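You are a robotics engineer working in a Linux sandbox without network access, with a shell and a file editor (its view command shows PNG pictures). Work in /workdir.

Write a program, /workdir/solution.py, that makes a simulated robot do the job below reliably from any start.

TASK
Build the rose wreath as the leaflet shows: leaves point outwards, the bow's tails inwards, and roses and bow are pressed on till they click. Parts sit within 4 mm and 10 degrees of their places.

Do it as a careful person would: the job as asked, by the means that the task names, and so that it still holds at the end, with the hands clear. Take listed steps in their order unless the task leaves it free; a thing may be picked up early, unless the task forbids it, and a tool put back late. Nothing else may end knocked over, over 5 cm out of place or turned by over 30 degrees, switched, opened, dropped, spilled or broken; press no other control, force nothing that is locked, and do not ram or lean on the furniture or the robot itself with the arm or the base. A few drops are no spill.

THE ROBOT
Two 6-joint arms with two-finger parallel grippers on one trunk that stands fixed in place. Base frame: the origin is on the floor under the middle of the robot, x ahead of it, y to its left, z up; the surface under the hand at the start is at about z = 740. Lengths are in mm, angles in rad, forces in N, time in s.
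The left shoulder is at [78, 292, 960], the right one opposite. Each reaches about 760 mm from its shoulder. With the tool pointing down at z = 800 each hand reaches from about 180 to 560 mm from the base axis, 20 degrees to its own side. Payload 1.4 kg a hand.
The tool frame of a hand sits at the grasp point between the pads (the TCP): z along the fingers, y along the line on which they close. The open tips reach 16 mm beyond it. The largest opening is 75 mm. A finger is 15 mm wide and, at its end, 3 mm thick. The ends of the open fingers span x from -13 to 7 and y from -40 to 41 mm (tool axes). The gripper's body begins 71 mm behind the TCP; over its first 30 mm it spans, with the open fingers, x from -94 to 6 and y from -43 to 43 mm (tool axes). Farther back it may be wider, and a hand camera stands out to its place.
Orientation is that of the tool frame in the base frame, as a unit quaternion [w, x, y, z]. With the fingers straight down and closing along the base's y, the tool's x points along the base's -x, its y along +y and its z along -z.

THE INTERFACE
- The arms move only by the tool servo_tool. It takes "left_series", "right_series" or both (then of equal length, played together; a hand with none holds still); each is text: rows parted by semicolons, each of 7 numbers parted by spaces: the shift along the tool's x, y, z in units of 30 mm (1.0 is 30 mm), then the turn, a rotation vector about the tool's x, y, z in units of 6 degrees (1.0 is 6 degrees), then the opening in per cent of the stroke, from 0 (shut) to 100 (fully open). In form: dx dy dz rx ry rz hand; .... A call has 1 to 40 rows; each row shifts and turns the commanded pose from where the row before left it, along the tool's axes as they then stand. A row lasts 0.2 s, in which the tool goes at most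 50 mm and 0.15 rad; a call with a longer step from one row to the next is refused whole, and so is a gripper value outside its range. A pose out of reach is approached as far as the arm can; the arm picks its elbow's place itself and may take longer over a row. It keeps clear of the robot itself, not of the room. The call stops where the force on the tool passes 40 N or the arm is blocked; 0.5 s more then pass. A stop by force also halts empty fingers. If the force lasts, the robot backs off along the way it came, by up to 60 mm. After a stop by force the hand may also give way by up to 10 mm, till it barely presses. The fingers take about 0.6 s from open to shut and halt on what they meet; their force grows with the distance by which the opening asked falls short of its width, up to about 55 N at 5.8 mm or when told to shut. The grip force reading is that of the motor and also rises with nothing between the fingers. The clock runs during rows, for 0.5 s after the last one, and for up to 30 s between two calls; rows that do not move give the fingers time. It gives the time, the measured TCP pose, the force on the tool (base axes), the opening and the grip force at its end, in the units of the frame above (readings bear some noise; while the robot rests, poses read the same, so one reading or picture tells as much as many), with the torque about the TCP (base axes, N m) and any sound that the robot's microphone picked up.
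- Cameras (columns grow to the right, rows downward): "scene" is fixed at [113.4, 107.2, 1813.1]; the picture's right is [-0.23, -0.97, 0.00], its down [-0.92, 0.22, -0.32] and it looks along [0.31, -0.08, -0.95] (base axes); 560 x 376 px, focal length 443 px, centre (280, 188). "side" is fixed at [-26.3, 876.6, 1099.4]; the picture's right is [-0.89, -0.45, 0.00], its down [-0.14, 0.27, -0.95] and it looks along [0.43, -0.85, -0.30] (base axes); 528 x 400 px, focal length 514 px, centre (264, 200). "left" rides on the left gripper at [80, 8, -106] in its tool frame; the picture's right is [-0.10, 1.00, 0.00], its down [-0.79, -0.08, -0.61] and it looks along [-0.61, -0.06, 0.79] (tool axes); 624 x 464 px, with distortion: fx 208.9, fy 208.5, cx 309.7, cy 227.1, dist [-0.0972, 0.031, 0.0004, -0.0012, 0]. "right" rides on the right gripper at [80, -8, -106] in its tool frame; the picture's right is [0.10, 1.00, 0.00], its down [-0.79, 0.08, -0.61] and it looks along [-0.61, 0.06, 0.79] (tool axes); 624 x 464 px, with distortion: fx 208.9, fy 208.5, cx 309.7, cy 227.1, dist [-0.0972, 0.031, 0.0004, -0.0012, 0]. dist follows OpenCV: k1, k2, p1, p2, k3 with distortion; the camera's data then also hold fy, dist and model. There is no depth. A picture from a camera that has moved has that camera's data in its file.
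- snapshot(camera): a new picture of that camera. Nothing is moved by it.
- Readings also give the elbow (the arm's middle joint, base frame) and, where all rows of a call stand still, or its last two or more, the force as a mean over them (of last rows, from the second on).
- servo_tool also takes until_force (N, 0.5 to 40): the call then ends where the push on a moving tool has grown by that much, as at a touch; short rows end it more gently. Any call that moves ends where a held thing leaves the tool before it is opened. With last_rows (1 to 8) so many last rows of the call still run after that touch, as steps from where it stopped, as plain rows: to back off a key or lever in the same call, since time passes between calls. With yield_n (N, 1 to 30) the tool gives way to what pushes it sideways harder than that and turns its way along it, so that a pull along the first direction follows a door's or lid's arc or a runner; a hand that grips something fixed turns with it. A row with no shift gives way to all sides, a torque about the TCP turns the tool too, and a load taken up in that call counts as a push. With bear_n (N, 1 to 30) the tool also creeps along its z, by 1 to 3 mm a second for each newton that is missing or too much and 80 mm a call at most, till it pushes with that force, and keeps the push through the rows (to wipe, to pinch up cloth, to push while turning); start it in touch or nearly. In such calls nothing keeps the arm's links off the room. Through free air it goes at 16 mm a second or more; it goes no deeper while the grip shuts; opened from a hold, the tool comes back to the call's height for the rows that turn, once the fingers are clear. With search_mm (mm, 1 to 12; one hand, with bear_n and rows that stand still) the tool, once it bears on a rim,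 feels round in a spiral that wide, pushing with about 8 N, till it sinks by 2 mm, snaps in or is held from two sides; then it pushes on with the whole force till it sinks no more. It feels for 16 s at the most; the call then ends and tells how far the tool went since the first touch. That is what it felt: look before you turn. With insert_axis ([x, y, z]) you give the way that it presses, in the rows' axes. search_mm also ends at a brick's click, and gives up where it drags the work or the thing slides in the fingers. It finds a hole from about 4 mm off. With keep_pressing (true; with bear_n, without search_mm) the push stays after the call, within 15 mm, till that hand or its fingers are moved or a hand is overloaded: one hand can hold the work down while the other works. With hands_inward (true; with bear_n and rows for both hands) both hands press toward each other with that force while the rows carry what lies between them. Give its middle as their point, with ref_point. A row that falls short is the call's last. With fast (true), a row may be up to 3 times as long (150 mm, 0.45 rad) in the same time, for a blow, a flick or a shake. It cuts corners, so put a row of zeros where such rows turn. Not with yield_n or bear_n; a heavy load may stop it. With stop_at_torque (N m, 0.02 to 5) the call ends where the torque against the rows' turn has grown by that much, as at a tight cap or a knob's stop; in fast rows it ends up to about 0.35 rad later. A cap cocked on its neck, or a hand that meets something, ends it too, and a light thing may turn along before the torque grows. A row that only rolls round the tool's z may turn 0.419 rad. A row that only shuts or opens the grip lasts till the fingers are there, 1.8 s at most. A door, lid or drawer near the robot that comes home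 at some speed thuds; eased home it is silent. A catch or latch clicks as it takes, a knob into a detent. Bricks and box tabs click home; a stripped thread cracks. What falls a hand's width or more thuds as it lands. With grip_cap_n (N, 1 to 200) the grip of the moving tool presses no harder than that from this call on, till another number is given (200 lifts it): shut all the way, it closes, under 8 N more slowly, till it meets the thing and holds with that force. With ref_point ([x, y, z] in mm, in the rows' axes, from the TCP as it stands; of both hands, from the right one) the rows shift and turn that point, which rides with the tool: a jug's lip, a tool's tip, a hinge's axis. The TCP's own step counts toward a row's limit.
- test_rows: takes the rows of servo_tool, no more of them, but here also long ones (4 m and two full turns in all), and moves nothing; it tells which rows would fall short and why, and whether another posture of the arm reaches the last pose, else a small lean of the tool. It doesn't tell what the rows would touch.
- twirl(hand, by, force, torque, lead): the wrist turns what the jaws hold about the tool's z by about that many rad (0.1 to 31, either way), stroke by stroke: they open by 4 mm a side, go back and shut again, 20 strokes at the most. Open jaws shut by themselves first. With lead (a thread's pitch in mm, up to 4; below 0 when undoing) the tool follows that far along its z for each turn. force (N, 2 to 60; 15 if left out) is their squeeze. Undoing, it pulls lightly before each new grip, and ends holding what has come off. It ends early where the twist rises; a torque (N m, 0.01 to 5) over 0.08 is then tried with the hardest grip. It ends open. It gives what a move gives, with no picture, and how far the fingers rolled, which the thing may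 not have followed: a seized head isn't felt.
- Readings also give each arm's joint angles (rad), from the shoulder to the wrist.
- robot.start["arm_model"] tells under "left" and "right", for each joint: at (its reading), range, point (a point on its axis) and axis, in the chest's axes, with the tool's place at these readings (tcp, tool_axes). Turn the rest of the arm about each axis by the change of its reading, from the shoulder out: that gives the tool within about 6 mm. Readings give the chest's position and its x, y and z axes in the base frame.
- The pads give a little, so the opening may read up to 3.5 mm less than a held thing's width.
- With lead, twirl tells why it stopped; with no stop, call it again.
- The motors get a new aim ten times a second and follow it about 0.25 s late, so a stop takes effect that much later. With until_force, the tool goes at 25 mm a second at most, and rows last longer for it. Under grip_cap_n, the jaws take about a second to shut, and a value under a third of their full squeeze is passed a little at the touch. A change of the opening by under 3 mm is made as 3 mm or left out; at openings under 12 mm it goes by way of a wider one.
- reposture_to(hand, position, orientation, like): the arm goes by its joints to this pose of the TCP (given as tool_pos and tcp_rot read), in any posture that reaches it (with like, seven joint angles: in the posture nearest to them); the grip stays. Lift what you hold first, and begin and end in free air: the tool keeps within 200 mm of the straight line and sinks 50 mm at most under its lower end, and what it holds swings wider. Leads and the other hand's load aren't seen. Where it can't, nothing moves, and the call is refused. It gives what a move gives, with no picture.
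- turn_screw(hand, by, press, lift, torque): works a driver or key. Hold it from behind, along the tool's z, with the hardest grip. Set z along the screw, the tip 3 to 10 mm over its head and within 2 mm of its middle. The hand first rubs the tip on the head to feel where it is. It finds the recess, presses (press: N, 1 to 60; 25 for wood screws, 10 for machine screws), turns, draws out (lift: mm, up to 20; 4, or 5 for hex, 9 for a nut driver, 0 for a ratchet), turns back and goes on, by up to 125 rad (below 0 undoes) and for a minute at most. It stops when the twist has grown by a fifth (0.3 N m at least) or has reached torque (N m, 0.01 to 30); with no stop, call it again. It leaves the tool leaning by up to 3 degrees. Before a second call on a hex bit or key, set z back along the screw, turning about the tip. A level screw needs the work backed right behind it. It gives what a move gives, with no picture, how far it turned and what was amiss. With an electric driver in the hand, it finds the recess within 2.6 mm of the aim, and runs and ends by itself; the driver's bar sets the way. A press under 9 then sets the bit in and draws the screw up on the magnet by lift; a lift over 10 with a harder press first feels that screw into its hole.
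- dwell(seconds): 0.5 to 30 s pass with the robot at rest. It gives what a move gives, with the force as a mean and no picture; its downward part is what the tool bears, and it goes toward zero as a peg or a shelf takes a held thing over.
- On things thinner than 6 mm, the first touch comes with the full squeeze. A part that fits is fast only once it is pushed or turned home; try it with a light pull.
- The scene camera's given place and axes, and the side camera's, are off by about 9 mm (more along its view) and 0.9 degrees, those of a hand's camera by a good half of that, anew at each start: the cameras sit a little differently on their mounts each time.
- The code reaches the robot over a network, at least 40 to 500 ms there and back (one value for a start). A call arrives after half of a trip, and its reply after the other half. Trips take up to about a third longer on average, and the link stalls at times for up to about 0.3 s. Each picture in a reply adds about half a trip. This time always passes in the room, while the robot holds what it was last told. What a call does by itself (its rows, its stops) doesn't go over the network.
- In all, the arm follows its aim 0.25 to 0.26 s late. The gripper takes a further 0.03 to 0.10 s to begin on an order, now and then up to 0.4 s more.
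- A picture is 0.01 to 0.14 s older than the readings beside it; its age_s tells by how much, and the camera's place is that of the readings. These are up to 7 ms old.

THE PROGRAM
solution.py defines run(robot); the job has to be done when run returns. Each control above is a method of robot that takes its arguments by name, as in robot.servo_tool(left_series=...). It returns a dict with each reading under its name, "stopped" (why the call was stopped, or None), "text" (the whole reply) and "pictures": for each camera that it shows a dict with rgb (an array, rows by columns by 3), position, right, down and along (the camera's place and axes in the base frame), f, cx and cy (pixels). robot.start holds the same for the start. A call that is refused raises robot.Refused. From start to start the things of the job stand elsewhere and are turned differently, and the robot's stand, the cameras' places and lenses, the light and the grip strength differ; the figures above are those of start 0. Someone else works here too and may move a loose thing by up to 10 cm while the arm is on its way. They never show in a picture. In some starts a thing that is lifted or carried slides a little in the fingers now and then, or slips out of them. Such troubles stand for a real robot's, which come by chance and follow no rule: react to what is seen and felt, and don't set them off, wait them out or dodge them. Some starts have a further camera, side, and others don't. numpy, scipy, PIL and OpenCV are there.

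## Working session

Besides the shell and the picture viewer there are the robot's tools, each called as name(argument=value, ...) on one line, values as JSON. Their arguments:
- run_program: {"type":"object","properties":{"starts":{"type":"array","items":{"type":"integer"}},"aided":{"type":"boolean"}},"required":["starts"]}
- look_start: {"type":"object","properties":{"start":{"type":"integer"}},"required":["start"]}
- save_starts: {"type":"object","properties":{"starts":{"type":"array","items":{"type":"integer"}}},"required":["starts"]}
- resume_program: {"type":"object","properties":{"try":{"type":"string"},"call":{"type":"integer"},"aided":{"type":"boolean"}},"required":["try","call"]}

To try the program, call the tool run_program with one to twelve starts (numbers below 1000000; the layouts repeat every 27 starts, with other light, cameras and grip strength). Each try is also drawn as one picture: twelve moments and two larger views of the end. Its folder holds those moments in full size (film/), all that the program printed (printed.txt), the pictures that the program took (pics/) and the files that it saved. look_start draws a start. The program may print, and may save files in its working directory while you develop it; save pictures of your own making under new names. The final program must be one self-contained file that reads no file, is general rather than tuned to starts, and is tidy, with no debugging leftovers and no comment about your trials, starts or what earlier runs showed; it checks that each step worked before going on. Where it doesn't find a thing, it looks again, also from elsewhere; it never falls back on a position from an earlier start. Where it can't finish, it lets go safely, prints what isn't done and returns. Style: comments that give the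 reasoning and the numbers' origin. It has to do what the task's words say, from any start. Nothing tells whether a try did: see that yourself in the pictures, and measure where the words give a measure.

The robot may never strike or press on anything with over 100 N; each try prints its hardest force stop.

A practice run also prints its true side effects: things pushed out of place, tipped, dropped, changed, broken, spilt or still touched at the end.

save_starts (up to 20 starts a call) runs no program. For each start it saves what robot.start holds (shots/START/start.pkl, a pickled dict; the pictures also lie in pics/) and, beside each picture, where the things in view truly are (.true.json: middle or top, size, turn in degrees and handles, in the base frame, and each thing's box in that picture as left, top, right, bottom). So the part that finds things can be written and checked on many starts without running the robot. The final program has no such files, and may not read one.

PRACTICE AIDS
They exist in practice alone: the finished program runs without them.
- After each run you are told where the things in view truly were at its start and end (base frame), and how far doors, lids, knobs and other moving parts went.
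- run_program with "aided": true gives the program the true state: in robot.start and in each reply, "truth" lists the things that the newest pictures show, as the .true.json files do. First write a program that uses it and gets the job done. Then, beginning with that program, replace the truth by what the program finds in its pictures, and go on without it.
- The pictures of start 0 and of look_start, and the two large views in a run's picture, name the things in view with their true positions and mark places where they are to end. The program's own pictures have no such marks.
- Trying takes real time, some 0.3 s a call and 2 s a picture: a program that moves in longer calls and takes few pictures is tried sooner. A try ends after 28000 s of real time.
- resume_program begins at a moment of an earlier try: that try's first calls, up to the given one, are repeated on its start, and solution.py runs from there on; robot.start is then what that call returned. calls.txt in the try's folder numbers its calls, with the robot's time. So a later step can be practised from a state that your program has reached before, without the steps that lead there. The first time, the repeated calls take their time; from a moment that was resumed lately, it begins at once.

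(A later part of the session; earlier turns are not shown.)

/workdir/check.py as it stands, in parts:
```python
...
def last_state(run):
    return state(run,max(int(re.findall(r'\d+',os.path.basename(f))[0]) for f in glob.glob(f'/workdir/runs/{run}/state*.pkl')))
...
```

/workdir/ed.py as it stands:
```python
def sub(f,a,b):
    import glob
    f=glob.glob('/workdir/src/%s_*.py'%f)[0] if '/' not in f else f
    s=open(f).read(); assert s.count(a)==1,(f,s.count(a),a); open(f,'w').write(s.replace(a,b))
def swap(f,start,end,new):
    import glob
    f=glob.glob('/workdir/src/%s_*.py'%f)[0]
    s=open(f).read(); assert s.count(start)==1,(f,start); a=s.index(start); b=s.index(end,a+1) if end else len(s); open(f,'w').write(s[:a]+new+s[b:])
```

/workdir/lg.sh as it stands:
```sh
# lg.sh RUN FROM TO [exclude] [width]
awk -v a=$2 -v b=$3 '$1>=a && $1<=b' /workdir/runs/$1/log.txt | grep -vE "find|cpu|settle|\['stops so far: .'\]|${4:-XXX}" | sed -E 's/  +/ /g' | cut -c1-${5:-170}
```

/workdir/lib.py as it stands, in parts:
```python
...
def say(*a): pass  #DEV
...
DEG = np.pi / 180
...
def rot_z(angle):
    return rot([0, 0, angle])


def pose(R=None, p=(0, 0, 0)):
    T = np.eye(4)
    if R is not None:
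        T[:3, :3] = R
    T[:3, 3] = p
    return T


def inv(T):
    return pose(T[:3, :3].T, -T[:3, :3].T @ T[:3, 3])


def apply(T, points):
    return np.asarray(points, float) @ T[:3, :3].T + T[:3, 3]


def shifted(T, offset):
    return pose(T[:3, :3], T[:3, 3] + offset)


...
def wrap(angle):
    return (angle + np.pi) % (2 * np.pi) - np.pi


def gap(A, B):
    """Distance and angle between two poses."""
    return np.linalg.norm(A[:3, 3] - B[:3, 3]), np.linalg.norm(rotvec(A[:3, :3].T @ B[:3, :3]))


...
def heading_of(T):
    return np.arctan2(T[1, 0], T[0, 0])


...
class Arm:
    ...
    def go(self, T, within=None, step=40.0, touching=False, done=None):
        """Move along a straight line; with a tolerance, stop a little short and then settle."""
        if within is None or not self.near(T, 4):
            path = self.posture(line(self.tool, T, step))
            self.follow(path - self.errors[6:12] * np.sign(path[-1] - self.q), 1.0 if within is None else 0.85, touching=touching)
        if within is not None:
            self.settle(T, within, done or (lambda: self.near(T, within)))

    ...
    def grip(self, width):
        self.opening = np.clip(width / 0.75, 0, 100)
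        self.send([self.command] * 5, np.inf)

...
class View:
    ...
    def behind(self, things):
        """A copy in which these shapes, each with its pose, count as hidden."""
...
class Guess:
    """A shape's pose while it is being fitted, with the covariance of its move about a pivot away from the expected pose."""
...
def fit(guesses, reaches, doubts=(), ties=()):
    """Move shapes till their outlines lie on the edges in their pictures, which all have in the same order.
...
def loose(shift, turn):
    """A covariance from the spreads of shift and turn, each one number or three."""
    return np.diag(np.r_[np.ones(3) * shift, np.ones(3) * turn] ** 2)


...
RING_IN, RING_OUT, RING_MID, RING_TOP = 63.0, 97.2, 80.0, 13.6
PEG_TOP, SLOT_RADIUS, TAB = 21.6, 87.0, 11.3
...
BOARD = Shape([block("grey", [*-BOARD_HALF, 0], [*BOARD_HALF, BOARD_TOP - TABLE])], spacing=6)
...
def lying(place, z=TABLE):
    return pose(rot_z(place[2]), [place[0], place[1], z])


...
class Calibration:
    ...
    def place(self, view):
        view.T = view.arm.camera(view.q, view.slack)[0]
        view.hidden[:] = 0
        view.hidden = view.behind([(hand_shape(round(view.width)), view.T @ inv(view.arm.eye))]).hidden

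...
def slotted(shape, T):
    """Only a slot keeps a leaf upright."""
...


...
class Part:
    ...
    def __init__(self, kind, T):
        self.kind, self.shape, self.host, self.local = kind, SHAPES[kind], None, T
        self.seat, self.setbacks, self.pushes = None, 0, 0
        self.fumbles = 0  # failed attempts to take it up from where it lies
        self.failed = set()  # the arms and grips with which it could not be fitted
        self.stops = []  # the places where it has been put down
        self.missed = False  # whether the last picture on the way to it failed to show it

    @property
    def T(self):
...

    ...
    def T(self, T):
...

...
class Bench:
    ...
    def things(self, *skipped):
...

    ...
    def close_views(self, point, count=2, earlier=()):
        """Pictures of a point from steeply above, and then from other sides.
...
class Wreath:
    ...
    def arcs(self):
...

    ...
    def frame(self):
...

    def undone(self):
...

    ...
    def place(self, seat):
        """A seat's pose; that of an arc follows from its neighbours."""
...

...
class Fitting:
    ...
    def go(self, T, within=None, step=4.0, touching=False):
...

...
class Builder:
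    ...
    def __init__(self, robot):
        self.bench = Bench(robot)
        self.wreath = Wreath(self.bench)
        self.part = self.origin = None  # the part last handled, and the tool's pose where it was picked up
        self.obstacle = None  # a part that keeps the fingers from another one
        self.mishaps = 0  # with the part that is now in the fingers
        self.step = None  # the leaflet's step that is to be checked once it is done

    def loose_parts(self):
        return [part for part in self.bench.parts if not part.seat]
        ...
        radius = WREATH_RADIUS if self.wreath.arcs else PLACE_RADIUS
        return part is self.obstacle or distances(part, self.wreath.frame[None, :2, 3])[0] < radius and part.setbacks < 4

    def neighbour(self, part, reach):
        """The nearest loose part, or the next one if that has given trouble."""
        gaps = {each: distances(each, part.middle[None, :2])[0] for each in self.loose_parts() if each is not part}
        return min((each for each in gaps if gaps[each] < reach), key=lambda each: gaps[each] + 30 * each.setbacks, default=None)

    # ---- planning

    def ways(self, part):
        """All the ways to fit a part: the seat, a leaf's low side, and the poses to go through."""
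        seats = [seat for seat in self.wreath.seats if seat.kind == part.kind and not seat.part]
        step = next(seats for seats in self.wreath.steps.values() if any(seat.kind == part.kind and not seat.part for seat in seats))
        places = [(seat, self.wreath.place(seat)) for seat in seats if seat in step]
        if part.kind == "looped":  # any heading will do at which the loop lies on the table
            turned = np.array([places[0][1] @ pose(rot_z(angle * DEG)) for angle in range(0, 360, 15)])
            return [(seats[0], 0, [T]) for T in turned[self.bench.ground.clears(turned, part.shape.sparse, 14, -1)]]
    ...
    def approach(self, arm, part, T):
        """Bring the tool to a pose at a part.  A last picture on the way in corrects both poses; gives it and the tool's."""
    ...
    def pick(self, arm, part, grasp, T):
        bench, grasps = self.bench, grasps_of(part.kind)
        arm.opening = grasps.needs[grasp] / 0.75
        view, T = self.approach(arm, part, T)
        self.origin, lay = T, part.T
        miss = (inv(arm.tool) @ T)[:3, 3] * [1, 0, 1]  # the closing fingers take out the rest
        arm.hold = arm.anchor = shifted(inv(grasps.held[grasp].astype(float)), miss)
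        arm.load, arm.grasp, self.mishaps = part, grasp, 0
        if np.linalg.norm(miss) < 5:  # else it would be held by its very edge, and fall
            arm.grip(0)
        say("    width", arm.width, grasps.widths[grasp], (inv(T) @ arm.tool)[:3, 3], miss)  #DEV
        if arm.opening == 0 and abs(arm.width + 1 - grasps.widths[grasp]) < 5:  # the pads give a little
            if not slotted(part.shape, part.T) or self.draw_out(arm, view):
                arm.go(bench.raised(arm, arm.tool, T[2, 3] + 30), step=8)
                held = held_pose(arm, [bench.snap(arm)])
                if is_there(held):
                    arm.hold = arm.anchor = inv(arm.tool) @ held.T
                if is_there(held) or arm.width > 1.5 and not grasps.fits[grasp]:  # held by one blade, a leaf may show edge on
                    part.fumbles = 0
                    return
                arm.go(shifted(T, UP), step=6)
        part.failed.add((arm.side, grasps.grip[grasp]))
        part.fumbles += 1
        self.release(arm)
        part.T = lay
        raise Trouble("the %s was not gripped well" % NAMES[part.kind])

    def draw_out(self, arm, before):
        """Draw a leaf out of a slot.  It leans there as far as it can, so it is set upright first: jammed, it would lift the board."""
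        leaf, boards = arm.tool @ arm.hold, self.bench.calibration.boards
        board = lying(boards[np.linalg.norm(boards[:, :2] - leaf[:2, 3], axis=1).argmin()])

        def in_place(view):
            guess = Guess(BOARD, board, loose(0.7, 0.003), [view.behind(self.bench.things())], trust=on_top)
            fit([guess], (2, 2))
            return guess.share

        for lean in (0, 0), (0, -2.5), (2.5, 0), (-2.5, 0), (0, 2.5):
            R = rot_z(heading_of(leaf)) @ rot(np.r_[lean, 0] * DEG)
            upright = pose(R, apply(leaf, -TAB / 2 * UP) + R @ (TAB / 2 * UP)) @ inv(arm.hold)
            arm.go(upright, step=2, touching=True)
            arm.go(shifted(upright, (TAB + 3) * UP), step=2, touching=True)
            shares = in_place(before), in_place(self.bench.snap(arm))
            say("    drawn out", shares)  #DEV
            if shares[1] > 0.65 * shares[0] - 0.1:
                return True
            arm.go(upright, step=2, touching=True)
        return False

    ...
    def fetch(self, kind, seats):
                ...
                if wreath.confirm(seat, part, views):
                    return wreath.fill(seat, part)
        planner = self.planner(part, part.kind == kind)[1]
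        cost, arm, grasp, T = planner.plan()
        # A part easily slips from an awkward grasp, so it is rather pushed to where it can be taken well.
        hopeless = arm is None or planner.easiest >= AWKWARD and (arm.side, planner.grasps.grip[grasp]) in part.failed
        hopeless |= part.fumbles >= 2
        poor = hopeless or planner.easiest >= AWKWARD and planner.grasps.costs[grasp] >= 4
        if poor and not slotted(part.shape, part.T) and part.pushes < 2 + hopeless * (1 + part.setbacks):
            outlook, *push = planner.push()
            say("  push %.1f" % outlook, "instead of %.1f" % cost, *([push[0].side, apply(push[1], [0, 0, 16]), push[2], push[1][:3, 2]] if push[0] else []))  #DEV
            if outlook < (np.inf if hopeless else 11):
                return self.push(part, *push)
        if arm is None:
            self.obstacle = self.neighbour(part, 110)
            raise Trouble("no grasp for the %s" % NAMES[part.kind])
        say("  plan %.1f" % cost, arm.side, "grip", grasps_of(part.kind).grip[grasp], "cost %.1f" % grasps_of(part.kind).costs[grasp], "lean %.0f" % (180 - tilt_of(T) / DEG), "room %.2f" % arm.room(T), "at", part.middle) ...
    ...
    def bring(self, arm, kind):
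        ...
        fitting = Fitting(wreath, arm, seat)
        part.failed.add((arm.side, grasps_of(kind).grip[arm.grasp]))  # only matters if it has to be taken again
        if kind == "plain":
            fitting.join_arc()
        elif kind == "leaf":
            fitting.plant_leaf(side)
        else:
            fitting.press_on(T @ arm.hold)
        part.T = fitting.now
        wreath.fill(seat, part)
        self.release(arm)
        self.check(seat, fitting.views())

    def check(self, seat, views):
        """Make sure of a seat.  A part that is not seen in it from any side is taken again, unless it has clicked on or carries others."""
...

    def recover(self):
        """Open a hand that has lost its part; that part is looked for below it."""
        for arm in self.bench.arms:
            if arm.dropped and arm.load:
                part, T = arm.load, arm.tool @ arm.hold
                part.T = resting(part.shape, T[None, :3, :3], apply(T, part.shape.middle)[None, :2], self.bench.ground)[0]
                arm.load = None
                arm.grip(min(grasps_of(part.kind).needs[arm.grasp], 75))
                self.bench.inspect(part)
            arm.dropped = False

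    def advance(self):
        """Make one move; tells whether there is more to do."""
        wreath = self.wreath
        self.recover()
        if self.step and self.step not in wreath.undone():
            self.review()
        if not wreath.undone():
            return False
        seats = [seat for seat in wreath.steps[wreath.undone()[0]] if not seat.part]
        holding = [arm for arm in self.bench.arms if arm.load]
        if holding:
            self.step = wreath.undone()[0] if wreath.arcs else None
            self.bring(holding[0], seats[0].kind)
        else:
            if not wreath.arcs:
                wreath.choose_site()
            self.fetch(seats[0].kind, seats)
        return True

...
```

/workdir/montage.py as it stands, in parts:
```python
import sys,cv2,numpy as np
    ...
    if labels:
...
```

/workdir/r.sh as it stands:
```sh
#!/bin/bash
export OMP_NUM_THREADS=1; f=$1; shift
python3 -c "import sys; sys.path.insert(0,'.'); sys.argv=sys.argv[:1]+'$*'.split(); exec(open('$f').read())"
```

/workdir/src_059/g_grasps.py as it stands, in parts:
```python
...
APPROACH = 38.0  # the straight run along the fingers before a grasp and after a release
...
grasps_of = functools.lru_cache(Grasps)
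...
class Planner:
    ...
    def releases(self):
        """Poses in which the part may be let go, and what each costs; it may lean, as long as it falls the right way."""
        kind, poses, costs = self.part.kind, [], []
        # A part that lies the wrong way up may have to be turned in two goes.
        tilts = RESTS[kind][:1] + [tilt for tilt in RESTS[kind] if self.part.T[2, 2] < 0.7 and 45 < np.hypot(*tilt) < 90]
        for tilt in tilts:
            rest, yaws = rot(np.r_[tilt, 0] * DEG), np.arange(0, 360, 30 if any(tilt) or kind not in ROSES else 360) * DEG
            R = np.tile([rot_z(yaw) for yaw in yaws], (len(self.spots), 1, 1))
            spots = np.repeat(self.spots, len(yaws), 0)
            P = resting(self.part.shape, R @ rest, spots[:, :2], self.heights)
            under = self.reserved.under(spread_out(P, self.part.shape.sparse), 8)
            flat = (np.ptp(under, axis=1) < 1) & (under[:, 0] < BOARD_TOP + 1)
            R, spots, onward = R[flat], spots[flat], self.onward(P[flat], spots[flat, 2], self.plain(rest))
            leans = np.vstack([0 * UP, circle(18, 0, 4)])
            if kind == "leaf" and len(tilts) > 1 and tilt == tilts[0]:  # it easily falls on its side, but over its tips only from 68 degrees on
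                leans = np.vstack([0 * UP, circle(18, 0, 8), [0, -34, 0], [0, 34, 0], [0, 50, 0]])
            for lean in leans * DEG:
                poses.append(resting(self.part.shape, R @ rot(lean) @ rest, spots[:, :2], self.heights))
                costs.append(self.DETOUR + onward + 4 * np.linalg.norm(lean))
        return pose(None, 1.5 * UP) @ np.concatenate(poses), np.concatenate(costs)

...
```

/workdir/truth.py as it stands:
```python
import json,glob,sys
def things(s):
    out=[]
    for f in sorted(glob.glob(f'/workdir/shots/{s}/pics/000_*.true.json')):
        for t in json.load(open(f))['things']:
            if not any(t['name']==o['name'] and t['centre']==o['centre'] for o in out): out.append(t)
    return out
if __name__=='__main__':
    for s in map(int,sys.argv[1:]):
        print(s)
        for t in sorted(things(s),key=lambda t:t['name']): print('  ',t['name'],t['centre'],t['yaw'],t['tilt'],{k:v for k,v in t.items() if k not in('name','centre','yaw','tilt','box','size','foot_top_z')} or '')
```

```bash
cd /workdir; cat src/b_arm.py
```

```text
# ---------------------------------------------------------------- the arms

class Trouble(Exception):
    """A step did not work; it is begun again from a fresh look."""


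class Arm:
    """One arm: where its tool truly is, and how to bring it to a place in spite of the friction in its joints."""

    BIAS = np.array([0.0, 2.0, 3.0, 0.0, 0.0, 0.0]) / 1000  # the middle of each joint's friction band, reading minus command
    STIFFNESS = np.array([80.0, 80, 80, 20, 10, 10])  # N m per rad, from the torques read while pressing
    STILL = np.array([0.7, 0.7, 1.0, 1.5, 2.0, 4.0]) / 1000  # smaller joint moves (0.3 mm at the tool) are left out
    # The errors of the readings, as usual value and spread: six numbers each for the joints' zeros, their backlash
    # and their sag per metre of lever, and for the seats of the shoulder and of the camera.
    USUAL = np.r_[np.zeros(6), -0.003, -0.002, -0.0005, -0.0005, -0.0013, -0.0008, np.zeros(18)]
    SPREAD = np.r_[[0.04] * 6, [0.0007] * 6, 1e-6, 0.02, 0.05, 0.05, 0.02, 1e-6,
                   4, 3, 4, 0.006, 0.018, 0.006, 5, 5, 6, 0.007, 0.007, 0.007]

    def __init__(self, robot, side):
        self.robot, self.side, self.sign = robot, side, 1 if side == "left" else -1
        self.kin = Kinematics(robot.start["arm_model"][side], np.array(robot.start["chest position"]))
        self.shoulder = pose(None, [*self.kin.foot, self.kin.shoulder[1]])
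        self.errors = self.USUAL.copy()
        self.slack = np.zeros(6)  # the side of its backlash on which each joint lies, -1 to 1
        self.opening = 100.0
        self.load = self.grasp = None  # the part in the fingers, and the grasp's number
        self.hold = self.anchor = None  # its pose in the tool frame: as last seen, and as it was last known from all sides
        self.dropped = self.clicked = False
        self.parking = pose(rot_z(0.9 * self.sign) @ TOOL_DOWN, [200, 520 * self.sign, 930])  # out of the scene camera's way
        self.q = None
        self.take(robot.start)
        self.command = self.read
        self.mount = inv(self.read) @ camera_pose(robot.start["pictures"][side])

    # ---- where it is

    def take(self, reply):
        self.reply = reply
        w, x, y, z = reply[self.side + "_tcp_rot"]
        self.note(pose(Rotation.from_quat([x, y, z, w]).as_matrix(), reply[self.side + "_tool_pos"]))
        self.width = reply[self.side + "_width"]
        self.force = np.array(reply.get(self.side + "_mean force", reply[self.side + "_ft_force"]))
        self.clicked |= bool(re.search("snap|click", str(reply.get("heard"))))

    def note(self, read):
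        q = self.kin.inverse(read)
        if self.q is not None:
            self.slack = np.clip(self.slack + (q - self.q) / 0.004, -1, 1)
        self.read, self.q = read, q

    def seat(self):
        return self.shoulder @ small(self.errors[18:24]) @ inv(self.shoulder)

    def bends(self, q, slack):
        """What each of the joints' 18 errors is multiplied by."""
        return np.array([np.ones(6), slack, self.kin.jacobian(q)[2] / 1000])

    def bend(self, q, slack):
        return (self.bends(q, slack) * self.errors[:18].reshape(3, 6)).sum(0)

    @property
    def tool(self):
        return self.seat() @ self.kin.forward(self.q + self.bend(self.q, self.slack))

    @property
    def eye(self):
        """The camera in the tool frame."""
        return self.mount @ small(self.errors[24:])

    def camera(self, q, slack):
        """The camera's true pose at these readings, and its move for a unit of each error."""
        bends, seat = self.bends(q, slack), self.seat()
        tool, points, axes = self.kin.chain(q + (bends * self.errors[:18].reshape(3, 6)).sum(0))
        T = seat @ tool @ self.eye
        joints = screws(axes @ seat[:3, :3].T, apply(seat, points), T[:3, 3])
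        return T, np.hstack([*(joints * bends[:, None]), freedoms(self.shoulder, T[:3, 3]), freedoms(T, T[:3, 3])])

    def posture(self, T):
        """Readings at which the tool truly has this pose (or these poses), without the backlash."""
        q = self.kin.inverse(inv(self.seat()) @ T)
        return q - self.bend(np.reshape(q, (-1, 6))[-1], np.zeros(6))

    def room(self, T):
        return self.kin.margin(self.posture(T))

    # ---- moving

    def band(self, q):
        """A joint only starts once its command leads by enough to break its friction, so it rests within a band round the command.

        These are the half widths, from steps to and fro; they grow with the weight that the shoulder and the wrist bear."""
        angles = (q - self.kin.at) * self.kin.signs
        upper, pitch, side = np.abs(np.sin([angles[1], angles[1:4].sum(), angles[4]]))
        return np.array([7, 16 + 14 * upper, 15, 11 + 9.5 * pitch, 11 + 8 * side, 10.5]) / 1000

    def send(self, poses, lag=50.0):
        """Play commanded poses, cut into rows within the limits of 50 mm and 0.15 rad; the tool may stay behind by lag."""
        rows = [self.command]
        for T in poses:
            start = rows[-1]
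            distance, angle = gap(start, T)
            count = int(max(distance / 48, angle / 0.145)) + 1
            rows += [between(start, T, (i + 1) / count) for i in range(count)]
        for begin in range(1, len(rows), 40):
            series = []
            for T in rows[begin:begin + 40]:
                step = inv(self.command) @ T
                move = np.r_[step[:3, 3].round(1), rotvec(step[:3, :3]).round(3)]  # the robot keeps no finer steps
                series.append(" ".join(f"{x:.6f}" for x in [*move[:3] / 30, *move[3:] / (6 * DEG), self.opening]))
                self.command = self.command @ small(move)
            self.take(self.robot.servo_tool(**{self.side + "_series": "; ".join(series)}))
            if self.reply["stopped"]:
                self.stopped(rows[begin - 1:])
            if max(np.multiply(gap(self.read, self.command), [1, 300])) > lag:
                behind = (self.read - self.command)[:3, 3]
                # Either something holds the hand back, and the strain is to be taken off, or the robot has cut the rows short.
                if np.linalg.norm(behind) > 25 and self.force @ unit(behind) > 4 and "out of reach" not in self.reply["text"]:
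                    self.send([self.read] * 3, np.inf)
                    raise Trouble("the %s arm is held up" % self.side)
                self.command = self.read
                raise Trouble("the %s arm fell short" % self.side)

    def stopped(self, rows):
        """After a stop the command is the measured pose, or lies on that row's line as far along as the tool got."""
        why, self.command = self.reply["stopped"], self.read
        told = re.search(r"row (\d+)", why)
        if told and "measured" not in why:
            start, end = rows[min(int(told[1]), len(rows) - 1) - 1:][:2]
            way = unit(end[:3, 3] - start[:3, 3])
            self.command = shifted(start, way * ((self.read - start)[:3, 3] @ way))
        self.dropped |= "left the tool" in why
        raise Trouble(why)

    def follow(self, path, lead=1.0, rest=2, touching=False, trim=0.0):
        """Run through postures, each joint's command leading by its friction band, and by a trim if one is given."""
        if not self.kin.reaches(path[-1]):
            raise Trouble("a place is out of the %s arm's reach" % self.side)
        before, band = self.q, self.band(path[-1])
        held = np.clip(self.kin.inverse(self.command) - self.q + self.BIAS, -0.6 * band, 0.6 * band)
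        poses, way, run = [], np.zeros(6), np.zeros(6)
        for q in path:
            moves = np.abs(q - before) > self.STILL
            turned = moves & (np.sign(q - before) != way)
            way = np.where(moves, np.sign(q - before), way)
            run = np.where(turned, 0, run) + np.where(moves, np.abs(q - before), 0)
            before = np.where(moves, q, before)
            poses.append(self.kin.forward(before - self.BIAS + np.where(way == 0, held, lead * way * band + trim)))
        self.send(poses + poses[-1:] * rest)
        # The command is not reported.  A joint that has run rests at the edge of its band, which shows it.
        aim = self.kin.inverse(self.command)
        miss = self.q - self.BIAS + way * band - aim
        self.command = self.kin.forward(aim + np.where(run > 0.03, np.where(np.abs(miss) > 0.015, 0.7, 0.25) * miss, 0) * (not touching))

    def go(self, T, within=None, step=40.0, touching=False, done=None):
        """Move along a straight line; with a tolerance, stop a little short and then settle."""
        if within is None or not self.near(T, 4):
            path = self.posture(line(self.tool, T, step))
            self.follow(path - self.errors[6:12] * np.sign(path[-1] - self.q), 1.0 if within is None else 0.85, touching=touching)
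        if within is not None:
            self.settle(T, within, done or (lambda: self.near(T, within)))

    def near(self, T, within):
        distance, angle = gap(self.tool, T)
        return max(distance, 70 * angle) < within

    def settle(self, T, within, done):
        """Nudge each joint's command till the tool is near enough; a joint that must turn back first crosses its band."""
        goal, moved, band = self.posture(T), np.ones(6, bool), self.band(self.q)
        for _ in range(10):
            if done() or not self.kin.reaches(goal):
                break
            miss = goal - self.q - self.errors[6:12] * self.slack
            if _ > 5: say("      settle", (miss * 1000).round(), ((self.kin.inverse(self.command) - self.q + self.BIAS) * 1000).round(), self.force)  #DEV
            lead = self.kin.inverse(self.command) - self.q + self.BIAS
            way, before = np.sign(miss), self.q
            pushed = np.maximum(way * lead + np.abs(miss) * 0.8 + np.where(moved, 0, 0.12 * band), 0.6 * band + 0.6 * np.abs(miss))
            wanted = np.abs(miss) > self.STILL * within * 1.2
            lead = np.where(wanted, way * np.minimum(pushed, 1.7 * band + np.abs(miss)), np.clip(lead, -0.6 * band, 0.6 * band))
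            aim = self.kin.forward(self.q - self.BIAS + lead)
            self.send([between(self.command, aim, 0.7)] + [aim] * 3)
            moved = ~wanted | (way * (self.q - before) > 0.3 * np.abs(miss))

    def stroke(self, A, B, trim):
        """Move slowly from one pose to another; gives the trim that would have ended it exactly there."""
        path = self.posture(line(A, B, 3))
        self.follow(path, touching=True, trim=trim)
        return trim + path[-1] - self.q

    def swoop(self, point):
        """How a point in the hand moves for a turn of the shoulder that takes it down."""
        _, joints, axes = self.kin.chain(self.q)
        return np.cross(axes[1], point - joints[1])

    def sink(self, point, depth):
        """Lower a point in the hand by the shoulder alone, till it is so much deeper or is held up.

        The way is slanted, but true to 0.3 mm; if all joints take part, their friction bends it by 1 to 3 mm."""
        rest, band, lever = self.q, self.band(self.q)[1], -self.swoop(point)[2]
        own, sunk, lead = apply(inv(self.tool), point), 0.0, 0.8 * band
        while sunk < depth - 0.7 and lead < 1.7 * band + depth / lever:
            step, before = min(depth - sunk, 4.0), sunk
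            lead += step / lever
            aim = self.kin.forward(rest - self.BIAS + lead * np.eye(6)[1])
            self.send([between(self.command, aim, 0.7)] + [aim] * 3)
            sunk = (point - apply(self.tool, own))[2]
            say("      sink %.1f lead %.0f" % (sunk, lead * 1000), self.force)  #DEV
            if before > 1.2 and sunk - before < 0.25 * step:
                break

    def swing(self, T):
        """Move with all joints turning evenly, which never leaves their ranges."""
        goal = self.posture(T)
        count = int(np.abs((goal - self.q) * [1, 1, 1, 0.8, 0.6, 0.6]).max() / 0.07) + 1
        self.follow(np.linspace(self.q, goal, count + 1)[1:])

    def grip(self, width):
        self.opening = np.clip(width / 0.75, 0, 100)
        self.send([self.command] * 5, np.inf)

    def strain(self, point, force):
        """How far each joint's command has to lie past its place for the hand to push on a point with a force."""
        read, joints, axes = self.kin.chain(self.q)
        return force @ screws(axes, joints, apply(read @ inv(self.tool), point))[:3] / 1000 / self.STIFFNESS

    def press(self, point, forces):
        """Push a point of the held part straight down, harder and harder, till it clicks; strained so, the wrist does not tilt."""
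        rest, strain = self.q, self.strain(point, -UP)
        with contextlib.suppress(Trouble):  # so far from its command, the arm may be stopped as blocked
            for force in forces:
                if not self.clicked:
                    self.send([self.kin.forward(rest + force * strain)] * 5, np.inf)
                    say('      press', force, self.force.round(1), ((self.q - rest) * 1000).round(), self.reply.get("heard"))  #DEV
        self.send([self.kin.forward(rest)] * 4)
```

```bash
cd /workdir; ./lg.sh 059_start81 270 345 "sink|off anchor|witness" 150 | grep -E "arc|holds|SETB|FETCH|BRING"; echo; ./lg.sh 058_start69 250 330 "sink|off anchor|witness" 150 | grep -E "arc|holds|SETB|FETCH|BRING"; echo; ./lg.sh 059_start85 628 662 "sink" 260;  ./lg.sh 059_start91 575 590 "sink" 260; ./lg.sh 059_start93 105 120 sink 260;  ./lg.sh 059_start93 895 915 sink 200
```

```text
 280 arc down -1 [-0.4 -0.3] [ 0.5 -0.4 11.6] [-4.9 -5.4 16.6] [-2.5 2.1 3.7]
 285 arc more [ 0.1 -0.3 8.9] [-5.9 -6.7 12.7] [0.4 0.3 4.8]
 297 arc down 1 [-0.4 0.3] [0.1 0.7 4. ] [ 0.4 -2.1 10.2] [ 0.2 -0.3 4. ]
 302 holds plain 2 [2.2 0.1 2.7] [ 0.4 5.8 -0.1]
 302 holds plain 2 [2.3 0.2 2.3] [ 0.4 5.2 -0.1]
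 309 holds plain 2 [ 2.2 -0.4 4.9] [ 1.7 10.1 0.2]
 309 holds plain 2 [ 2.2 -0.4 6.2] [ 1.1 11.8 0.1]
 317 holds plain 2 [2. 0.1 6.2] [ 0.5 13.3 0.3]
 317 holds plain 2 [1.8 0. 5.6] [ 0.4 11.8 0.5]
 317 SETBACK the plain arc does not sit in its place
 317 FETCH plain [312.1 81.8 761.2] tilt 1
 323 holds plain 2 [ 2.2 -0.1 6. ] [ 0.4 11. -0. ]
 323 holds plain 2 [ 2.2 -0. 5.4] [ 0.2 8.9 -0.4]
 335 BRING 0.0 seat (2, 0) [304. 81. 760.5] lean 1 room 0.68

 273 arc down 1 [-0.4 -0.3] [-0.6 -0.2 6.5] [-2.1 2.2 0.8]
 278 holds plain 3 [-0. -0.5 0.4] [-0.5 -0.8 0.5]
 287 holds plain 1 [-3.4 0.3 -0.1] [-0.4 0.5 2.2]
 287 holds plain 1 [-3.4 0.3 -0.1] [-0.4 0.5 2.2]
 291 holds plain 1 [-3.4 0. -0.3] [-0.3 -0.1 2.3]
 291 holds plain 1 [-3.4 0.1 -0.3] [-0.3 -0.1 2.3]
 297 holds plain 1 [-3.4 0.2 0. ] [-0.1 0.3 2.2]
 297 holds plain 1 [-3.4 0.2 0. ] [-0.1 0.3 2.2]
 297 SETBACK the plain arc does not sit in its place
 297 FETCH plain [352.2 159.5 751.3] tilt 0
 301 holds plain 1 [-3.4 0.3 -0.1] [-0.2 0.6 2.3]
 301 holds plain 1 [-3.4 0.3 -0.1] [-0.2 0.5 2.3]
 308 BRING 0.0 seat (1, 0) [351.5 172.2 761.8] lean 0 room 0.69
 323 arc down -1 [-0.3 0.4] [-0.8 1.4 9.4] [-1. 0.7 1.5]
 328 holds plain 1 [0.5 0.4 0.3] [-0.3 -0.3 -0.3]

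 632 before [-0.1 1.4 0. ] [53.] [205.] 0.16
 632 SETBACK the leaf may have been moved
 632 FETCH leaf [ 704.4 -100.7 741.2] tilt 33
 637 plan 13.9 right grip 3 cost 5.5 lean 56 room 0.28 at [704.3 -99.7 741.6]
 640 before [-0.1 -0. -0.5] [84.] [180.] 0.32
 652 SETBACK the right arm fell short
 652 FETCH leaf [ 575.3 -306.1 758.3] tilt 3
 653 SETBACK the right arm fell short
 653 FETCH leaf [ 575.3 -306.1 758.3] tilt 3
 658 plan 0.5 right grip 0 cost 0.0 lean 19 room 0.32 at [ 574.5 -304.5 758.5]
 661 before [-0. -2.1 -0. ] [166.] [208.] 0.90
 575 measure [ 1.4 0.1 2.9 -3.1 0.4 -0.2] [ 15. 158.] [127. 205.] ring 0.93 [1.2 1.1 0.9] [1.1 1.3 0.9] [1.2 1.1 0.7] [1. 1.1 0.8]
 575 holds leaf 1 [-1.2 -0.1 2. ] [ 0.8 3.1 -0.1]
 575 FETCH leaf [ 216.3 -172.7 749.5] tilt 61
 582 push 5.4 instead of 21.7 right [ 220.5 -202.3 745. ] [16.1 19.1 0. ] [-0. 0.5 -0.9]
 584 !! ["right hand out of reach, approached as far as the arm can: row 15 (row 15: the arm would meet the robot's body; short by 5.0 mm and 0.105 rad)"]
 584 SETBACK the right arm fell short
 584 FETCH leaf [ 215.7 -172.7 749.1] tilt 62
 588 push 4.6 instead of 21.7 right [ 220.8 -204. 745. ] [16.8 24.9 0. ] [-0. 0.5 -0.9]
 107 FETCH looped [619.3 -49.6 751. ] tilt 1
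 111 plan 6.0 left grip 2 cost 1.1 lean 45 room -0.01 at [618.3 -48.1 750.6]
 115 before [ 1.8 -1.1 0.4] [431.] [570.] 0.90
 118 SETBACK the left arm fell short
 118 FETCH looped [620.2 -49.2 751. ] tilt 1
 898 measure [ 1.6 -0.1 1.1 -0.2 2.4 -0.1] [ 78. 148.] [188. 197.] ring 0.92 [ 1. -0.3 0.5] [ 0.8 -0.2 0.7] [ 1. -0.3 0.5] [ 1.1 -0.3 0.8]
 898 holds leaf 2 [0.5 0.2 0.3] [0.1 2.5 0. ]
 898 FETCH leaf [ 453.5 -259.9 755.3] tilt 34
 903 plan 2.6 right grip 0 cost 0.2 lean 41 room 0.12 at [ 452.6 -261.3 756.1]
 904 SETBACK no free way for the right arm
 904 FETCH leaf [ 452.6 -261.3 756.1] tilt 33
 908 plan 2.2 right grip 0 cost 0.2 lean 41 room 0.12 at [ 453. -261.4 756.2]
 911 before [-1.5 0.5 0.8] [164.] [186.] 0.81
```

```bash
cd /workdir; sed -n '641,655p' runs/059_start85/calls.txt | cut -c1-330; sed -n '116,120p' runs/059_start93/calls.txt | cut -c1-330; cat exps/dev.py | head -80
```

```text
641 1173.7 s servo_tool
642 1175.3 s servo_tool
643 1176.7 s servo_tool
644 1178.1 s servo_tool
645 1179.7 s servo_tool
646 1181.1 s servo_tool
647 1182.5 s servo_tool
648 1184.0 s servo_tool
649 1185.9 s servo_tool
650 1187.3 s servo_tool
651 1188.7 s servo_tool
652 1190.2 s servo_tool
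653 1192.2 s servo_tool
654 1193.8 s servo_tool
655 1196.2 s servo_tool
116 276.5 s servo_tool
117 277.9 s servo_tool
118 279.8 s servo_tool
119 287.8 s servo_tool
120 293.6 s servo_tool
import pickle,time,os,json,traceback,resource
np.set_printoptions(precision=1,suppress=True,linewidth=250)
class Counted:
    def __init__(s,r,n=0): s.r,s.n,s.start,s.Refused,s.truth=r,n,r.start,r.Refused,r.start.get('truth')
    def __getattr__(s,name):
        f=getattr(s.r,name)
        def g(**k):
            s.n+=1; r=f(**k)
            if r.get('truth'): s.truth=r['truth']
            odd=[l for l in r['text'].split('\n') if l and not re.match(r'clock|chest|stops so far|.* joints allow a turn|(left|right)_(tool_pos|tcp_rot|ft_force|ft_torque|width|grip_force|joint angles|elbow|mean force):',l)]
            if odd and name!='snapshot': say('  !!',str(odd)[:300])
            return r
        return g
ROBOT=None
def say(*a):
    with open('log.txt','a') as f: print('%4d'%ROBOT.n,*a,file=f)
def note(b,view,reply): view.picture['call']=ROBOT.n; view.picture['cam']=view.arm.side
def mark(views,tag,*items):
    with open('marks.pkl','ab') as f:
        for v in views:
            if 'call' in v.picture: pickle.dump(dict(call=v.picture['call'],cam=v.picture['cam'],T=v.T,hidden=cv2.imencode('.png',v.hidden)[1],wood=v.wood,board=v.board,tag=tag,items=[i for i in items if i[0]]),f)
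class Pk(pickle.Pickler):
    def persistent_id(s,o):
        if o is ROBOT: return 'robot'
        if isinstance(o,Shape): return 'S'+next(k for k in SHAPES if SHAPES[k] is o)
        if isinstance(o,type) and o.__module__==__name__: return 'C'+o.__name__
class Un(pickle.Unpickler):
    def persistent_load(s,p): return ROBOT if p=='robot' else SHAPES[p[1:]] if p[0]=='S' else globals()[p[1:]]
def checkpoint(b):
    import gzip
    b.bench.ground.grown={}
    with gzip.open('state%d.pkl'%ROBOT.n,'wb',1) as f: Pk(f).dump(b)
    say('--- cpu %.0f real %.0f mem %d'%(time.process_time(),time.time()-T0,resource.getrusage(0).ru_maxrss/1024))
def restore(path):
    import gzip
    b=Un(gzip.open(path,'rb')).load()
    for p in b.bench.parts: p.__dict__.setdefault('stops',[]); p.__dict__.setdefault('fumbles',0)
    b.bench.__dict__.setdefault('lost',{})
    for a in b.bench.arms:
        b.bench.ground.top[:54]=888
        if a.load: grasps_of(a.load.kind).opening(np.array([a.grasp]))
    return b
T0=time.time(); RESUME=None; STOP=None
def run(robot):
    global ROBOT
    cv2.setNumThreads(1)
    ROBOT=Counted(robot,RESUME[1] if RESUME else 0)
    try:
        if RESUME: b=restore('/workdir/runs/%s/state%d.pkl'%RESUME)
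        else: b=Builder(ROBOT); b.survey(); say('missing',b.bench.missing())
        if STOP:
            adv=Builder.advance; Builder.advance=lambda s:not STOP(s) and adv(s)
        with contextlib.suppress(Trouble): b.build(); checkpoint(b)
        if not STOP: b.finish(); judge(b)
    except SystemExit: pass
    except Exception: print(traceback.format_exc()[-300:]); say(traceback.format_exc())
def verdict(things):
    """dev: judge the true end state; things = (name, centre, yaw)"""
    get=lambda n:[(np.array(c,float),y) for m,c,y in things if n in m]
    lo,pl,le,ro,bo=get('looped'),get('plain'),get('leaf'),get('rose'),get('bow'); bad=[]
    if [len(x) for x in (lo,pl,le,ro,bo)]!=[1,3,5,6,1]: return 'counts %s'%[len(x) for x in (lo,pl,le,ro,bo)]
    h=lo[0][1]+90; c=lo[0][0][:2]-polar(86.7,h,-1.6); worst=[0,0]
    arcs={0:(c,h)}
    def near(name,items,p,z,yaw):
        q,y=min(items,key=lambda i:np.linalg.norm(i[0][:2]-p)); d=np.linalg.norm(q-np.r_[p,z]); a=0 if yaw is None else abs(wrap((y-yaw)*DEG))/DEG
        worst[0]=max(worst[0],d); worst[1]=max(worst[1],a)
        if d>3.5 or a>8 or abs(q[2]-z)>1.1: bad.append('%s %.1f/%.0f z%+.0f'%(name,d,a,q[2]-z))
        return q,y
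    for k in (1,2,3):
        q,y=near('arc%d'%k,pl,c+polar(69.8,h+90*k,-1.6),751,h+90*k-90); arcs[k]=(q[:2]-polar(69.8,y+90,-1.6),y+90)
    for k,a in ((0,-28.2),(0,28.2),(1,0),(2,0),(3,0)): near('leaf%d'%k,le,arcs[k][0]+polar(109.2,arcs[k][1]+a),759,arcs[k][1]+a)
    for k in (1,2,3):
        for a in (-23.1,23.1): near('rose%d'%k,ro,arcs[k][0]+polar(80,arcs[k][1]+a),770,None)
    near('bow',bo,c+polar(62,h),769,h-90)
    return ('BAD '+', '.join(bad[:5])+' (%d)'%len(bad)) if bad else 'GOOD %.1f mm %.0f deg'%tuple(worst)
def judge(b):
    if ROBOT.truth:
        ROBOT.snapshot(camera='scene'); v=verdict([(t['name'],t['centre'],t['yaw']) for t in ROBOT.truth if re.search('arc|leaf s|wreath rose|bow',t['name'])]); say('VERDICT',v); print(v)
```

```bash
cd /workdir; cat > tmp/t.py <<'E'
from check import *
for run in sorted(glob.glob('runs/05[89]_*')):
    run=run.split('/')[1]; b=last_state(run); w=b.wreath
    if w.undone(): continue
    out=[]; worst=0
    for s in w.seats[1:]:
        M=pose(None,s.part.shape.middle); ideal=w.frame@pose(rot_z(s.quarter*np.pi/2))@s.local
        d=(inv(w.frame)@s.part.T@M-inv(w.frame)@ideal@M)[:3,3]; worst=max(worst,np.linalg.norm(d))
        if s.kind=='plain': out.append('q%d %s %.1f'%(s.quarter,d[:2].round(1),wrap(heading_of(s.part.T)-heading_of(ideal))/DEG))
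    print(run,' '.join(out),'worst %.1f'%worst,[l for l in open(f'runs/{run}/log.txt') if 'VERDICT' in l][0][13:50].strip())
E
./r.sh tmp/t.py
```

```text
058_start34 q1 [-0.4  0.3] 0.1 q3 [-0.3 -0.5] 0.0 q2 [-0.2 -0.4] 0.1 worst 1.6 GOOD 2.6 mm 1 deg
058_start45 q1 [-0.6  0.8] -0.2 q3 [-0.6 -0.1] -0.4 q2 [-0.7  0.5] 0.1 worst 1.6 GOOD 2.7 mm 1 deg
058_start47 q1 [-0.6  1. ] -0.4 q3 [-0.5 -0.4] -0.4 q2 [-1.   0.7] -0.0 worst 1.8 GOOD 1.2 mm 1 deg
058_start49 q1 [-0.3  0.9] -0.3 q3 [-0.4 -0.2] -0.3 q2 [-0.5  0.7] -0.2 worst 2.1 GOOD 2.3 mm 0 deg
058_start50 q1 [-0.5  0.5] 0.0 q3 [-0.5 -0.5] -0.0 q2 [-0.8 -0.2] -0.0 worst 1.8 GOOD 2.0 mm 1 deg
058_start52 q1 [-0.5  0.6] -0.0 q3 [-0.5 -0.3] -0.3 q2 [-0.9  0.4] -0.0 worst 1.8 GOOD 1.7 mm 1 deg
058_start53 q1 [-0.5  0.9] -0.4 q3 [-0.4 -0.2] -0.4 q2 [-0.7  0.5] 0.4 worst 1.7 GOOD 2.1 mm 1 deg
058_start69 q1 [-0.5  1.1] -0.5 q3 [-0.5 -0.1] -0.5 q2 [-1.  1.] -0.1 worst 1.9 GOOD 1.3 mm 1 deg
058_start70 q1 [-0.5 -0.4] 0.7 q3 [-0.5 -1.2] 0.7 q2 [-0.9 -1.8] 0.2 worst 2.5 GOOD 3.1 mm 1 deg
058_start71 q1 [-0.3  0.9] -0.4 q3 [-0.3  0.1] -0.5 q2 [-0.2  0.7] 0.3 worst 1.7 GOOD 1.8 mm 1 deg
058_start75 q1 [-0.5 -0.1] 0.4 q3 [-0.4 -0.9] 0.4 q2 [-0.6 -1.1] 0.0 worst 2.0 GOOD 2.8 mm 1 deg
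058_start78 q1 [-0.6  0.3] 0.1 q3 [-0.5 -0.5] 0.0 q2 [-0.9 -0.1] -0.0 worst 1.8 GOOD 2.2 mm 0 deg
059_start81 q1 [-0.4  0.2] 0.0 q3 [-0.3 -0.7] 0.2 q2 [-0.7 -0.5] 0.1 worst 1.6 GOOD 2.3 mm 1 deg
059_start83 q1 [-0.6 -0.4] 0.7 q3 [-0.5 -1. ] 0.4 q2 [-0.9 -1.6] -0.0 worst 2.0 GOOD 1.8 mm 1 deg
059_start84 q1 [-0.6  0.5] 0.3 q3 [-0.7 -0.7] 0.0 q2 [-1.  -0.5] -0.1 worst 2.0 GOOD 2.1 mm 0 deg
059_start85 q1 [-0.6 -0.7] 1.1 q3 [-0.6 -1.6] 0.9 q2 [-1.  -2.4] -0.1 worst 3.2 BAD arc2 5.5/1 z+0 (1)
059_start87 q1 [-0.7  0.7] 0.0 q3 [-0.7 -0.6] -0.1 q2 [-1.4 -0. ] 0.0 worst 2.1 GOOD 1.4 mm 1 deg
059_start89 q1 [-0.6  0.7] -0.1 q3 [-0.6 -0.5] -0.2 q2 [-1.   0.2] 0.1 worst 1.7 GOOD 1.9 mm 1 deg
059_start90 q1 [-0.5  1.5] -0.8 q3 [-0.4  0.4] -1.1 q2 [-0.7  1.9] 0.4 worst 2.5 GOOD 2.1 mm 1 deg
059_start91 q1 [-0.6 -1.3] 1.3 q3 [-0.5 -1.5] 1.1 q2 [-1. -3.] -0.0 worst 3.4 BAD arc2 4.6/0 z+0 (1)
059_start92 q1 [-0.5 -0.2] 0.6 q3 [-0.5 -1. ] 0.4 q2 [-1.1 -1.3] -0.2 worst 2.2 GOOD 2.8 mm 1 deg
059_start93 q1 [-0.7  0.3] 0.2 q3 [-0.7 -0.5] -0.1 q2 [-0.8 -0.4] 0.2 worst 1.9 GOOD 1.5 mm 1 deg
```

View /workdir/runs/059_start85/film.png

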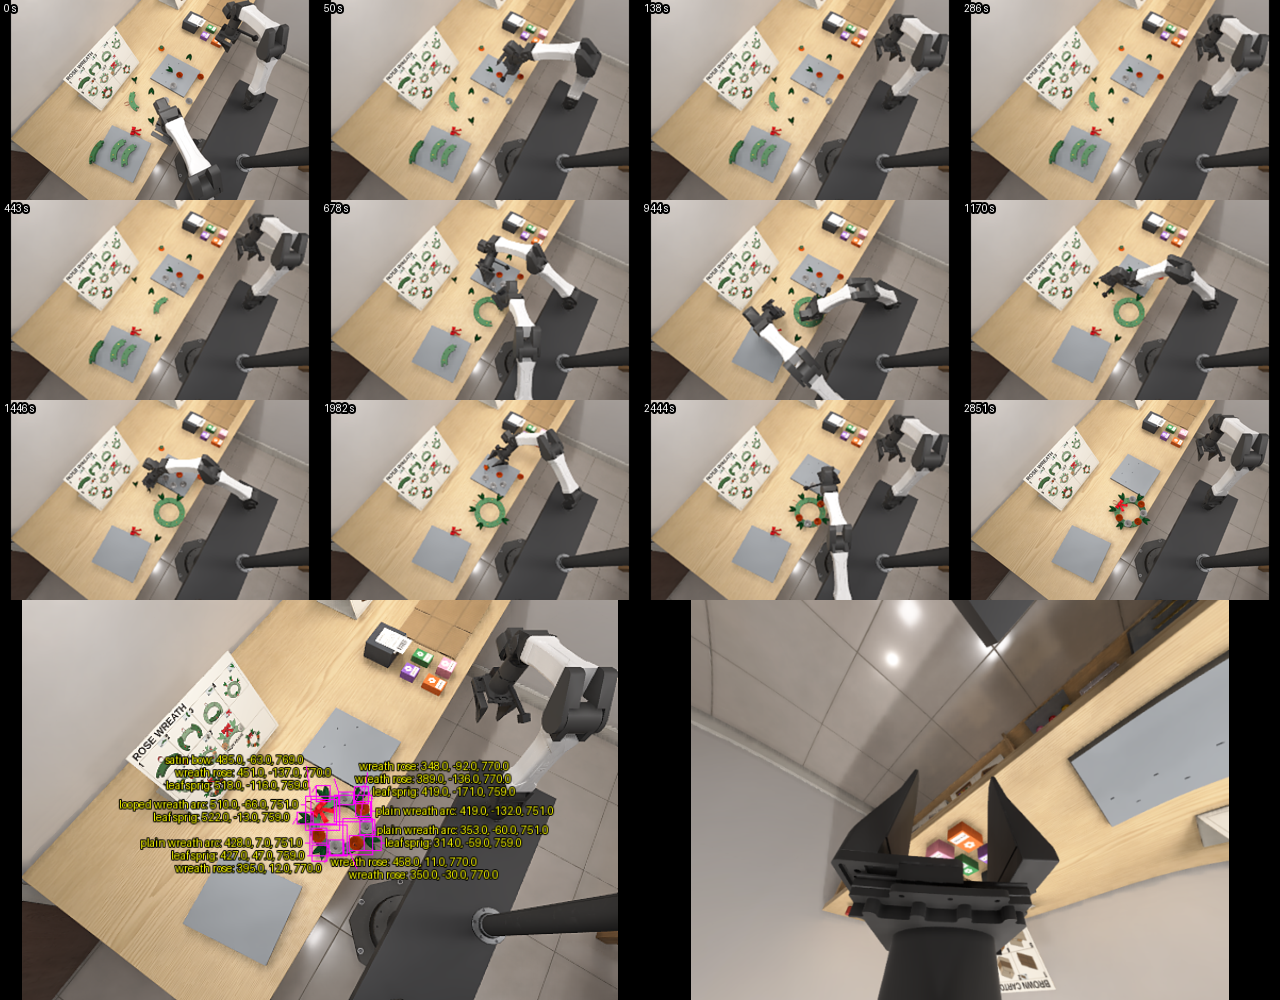

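```bash
cd /workdir; grep -n "on_top" src/*.py | head; grep -n "APPROACH\b.*=" src/*.py | head -2; cat > tmp/e.py <<'E'
from ed import *
sub('k','''        self.step = None  # the leaflet's step that is to be checked once it is done
''','''        self.step = None  # the leaflet's step that is to be checked once it is done
        self.slides = 0  # attempts to true up the ring
''')
sub('k','''    # ---- planning
''','''    def holder(self, part):
        """The shape and pose of the arc or board in whose slot a part stands, if it does."""
        wreath, boards = self.wreath, self.bench.calibration.boards
        for seat in wreath.seats:
            if seat.kind == part.kind == "leaf" and seat.quarter in wreath.arcs and gap(part.T, wreath.place(seat))[0] < TAB:
                return wreath.arcs[seat.quarter].shape, wreath.arcs[seat.quarter].T
        if slotted(part.shape, part.T):
            return BOARD, lying(boards[np.linalg.norm(boards[:, :2] - part.T[:2, 3], axis=1).argmin()])
        return None

    # ---- planning
''')
sub('k','''            if not slotted(part.shape, part.T) or self.draw_out(arm, view):
''','''            if not self.holder(part) or self.draw_out(arm, view, *self.holder(part)):
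''')
swap('k','    def draw_out(','        for lean in','''    def draw_out(self, arm, before, shape, T):
        """Draw a leaf out of a thing's slot.  It leans there as far as it can, so it is set upright first: jammed, it would lift the thing."""
        leaf, others = arm.tool @ arm.hold, [thing for thing in self.bench.things() if thing[0] is not shape]

        def in_place(view):
            guess = Guess(shape, T, loose(0.7, 0.003), [view.behind(others)], trust=on_top)
            fit([guess], (2, 2))
            return guess.share

''')
sub('k','if poor and not slotted(part.shape, part.T) and','if poor and not self.holder(part) and')
sub('k','''        part.T = fitting.now
''','''        part.T, part.handle = fitting.now, (arm, arm.grasp, arm.hold)
''')
sub('h','''        self.missed = False  # whether the last picture on the way to it failed to show it
''','''        self.missed = False  # whether the last picture on the way to it failed to show it
        self.handle = None  # the arm and the grasp that fitted it, and its pose in that hand
''')
sub('k','''    def recover(self):
''','''    def true_up(self):
        """The joints' play lets the ring shear, which takes the last arc up to 4 mm aside; tells whether that had to be put right.

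        The arc is slid by its white rose, since nothing has been fitted beside that since the hand let go of it."""
        wreath = self.wreath
        seat = next(seat for seat in wreath.steps["the white roses"] if seat.quarter == 2)
        self.check(seat, self.bench.close_views(wreath.frame[:3, 3]))
        aside = apply(inv(wreath.frame) @ wreath.arcs[2].T, [RING_MID, 0, 0])[1]
        say("  ASIDE %.1f" % aside)  #DEV
        aside += FORCED.pop() if FORCED else 0  #DEV
        if abs(aside) < 1.8 or self.slides == 3:
            return False
        arm, grasp, hold = seat.part.handle
        width = grasps_of(seat.kind).needs[grasp]
        self.slides, self.step, arm.opening = self.slides + 1, "the bow", width / 0.75
        _, T = self.approach(arm, seat.part, seat.part.T @ inv(hold))
        try:
            arm.grip(0)
            arm.go(shifted(T, -aside * wreath.frame[:3, 1]), 0.7, step=1, touching=True)
            say("  slid", arm.width, (arm.tool - T)[:3, 3] @ wreath.frame[:3, :3])  #DEV
        finally:
            arm.grip(width)
            arm.go(arm.tool @ pose(None, [0, 0, -APPROACH]), step=8)
        return True

    def recover(self):
''')
sub('k','''        if not wreath.undone():
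            return False
''','''        if not wreath.undone():
            return self.true_up()
''')
E
./r.sh tmp/e.py; cat exps/x.py; grep -n "def opening" -B2 -A14 src/g_grasps.py
```

```text
src/e_calib.py:27:def on_top(points):
src/e_calib.py:68:            guess = Guess(BOARD, lying(place), loose(reaches[0], 0.004 * reaches[0]), [view], view.T[:3, 3], on_top)
src/h_bench.py:234:        guesses = [Guess(BOARD, lying(place), loose(1e-3, 1e-5), [scene], trust=on_top) for place in boards]
src/k_build.py:145:            guess = Guess(BOARD, board, loose(0.7, 0.003), [view.behind(self.bench.things())], trust=on_top)
src/g_grasps.py:3:APPROACH = 38.0  # the straight run along the fingers before a grasp and after a release
src/k_build.py:88:        arm.go(T @ pose(None, [0, 0, -APPROACH / 2]), 2.5, step=10)
_cp=checkpoint
def checkpoint(b):
    _cp(b)
    if ROBOT.n>2400: print('cut off'); raise Trouble('dev limit')
57-        return np.where(z.min(1) < -55, np.inf, [np.where(between_fingers, side * y, -75).max(1) for side in (-1, 1)])
58-
59:    def opening(self, chosen):
60-        """The opening that each grasp needs; endless where the fingers would close on something else, or slip over an edge."""
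61-        unknown = np.unique(chosen[self.needs[chosen] < 0])
62-        for some in batches(unknown, 200):
63-            wide = 2 * self.spans(self.tools[some], 3.0).max(0)
64-            sound = (2 * self.spans(self.held[some], 0.5).max(0) < self.widths[some] + 4) & (wide < 67)
65-            sound &= ~self.skewed[some] | (self.spans(self.tools[some], -2.0).sum(0) > 0.88 * self.widths[some] - 2.5)
66-            self.needs[some] = np.where(sound, np.minimum(wide + 14 - 2 * np.abs(self.aside[some]), 75), np.inf)
67-        return self.needs[chosen]
68-
69-
70-grasps_of = functools.lru_cache(Grasps)
71-
72-
73-def leaning(arm, point, angles):
```

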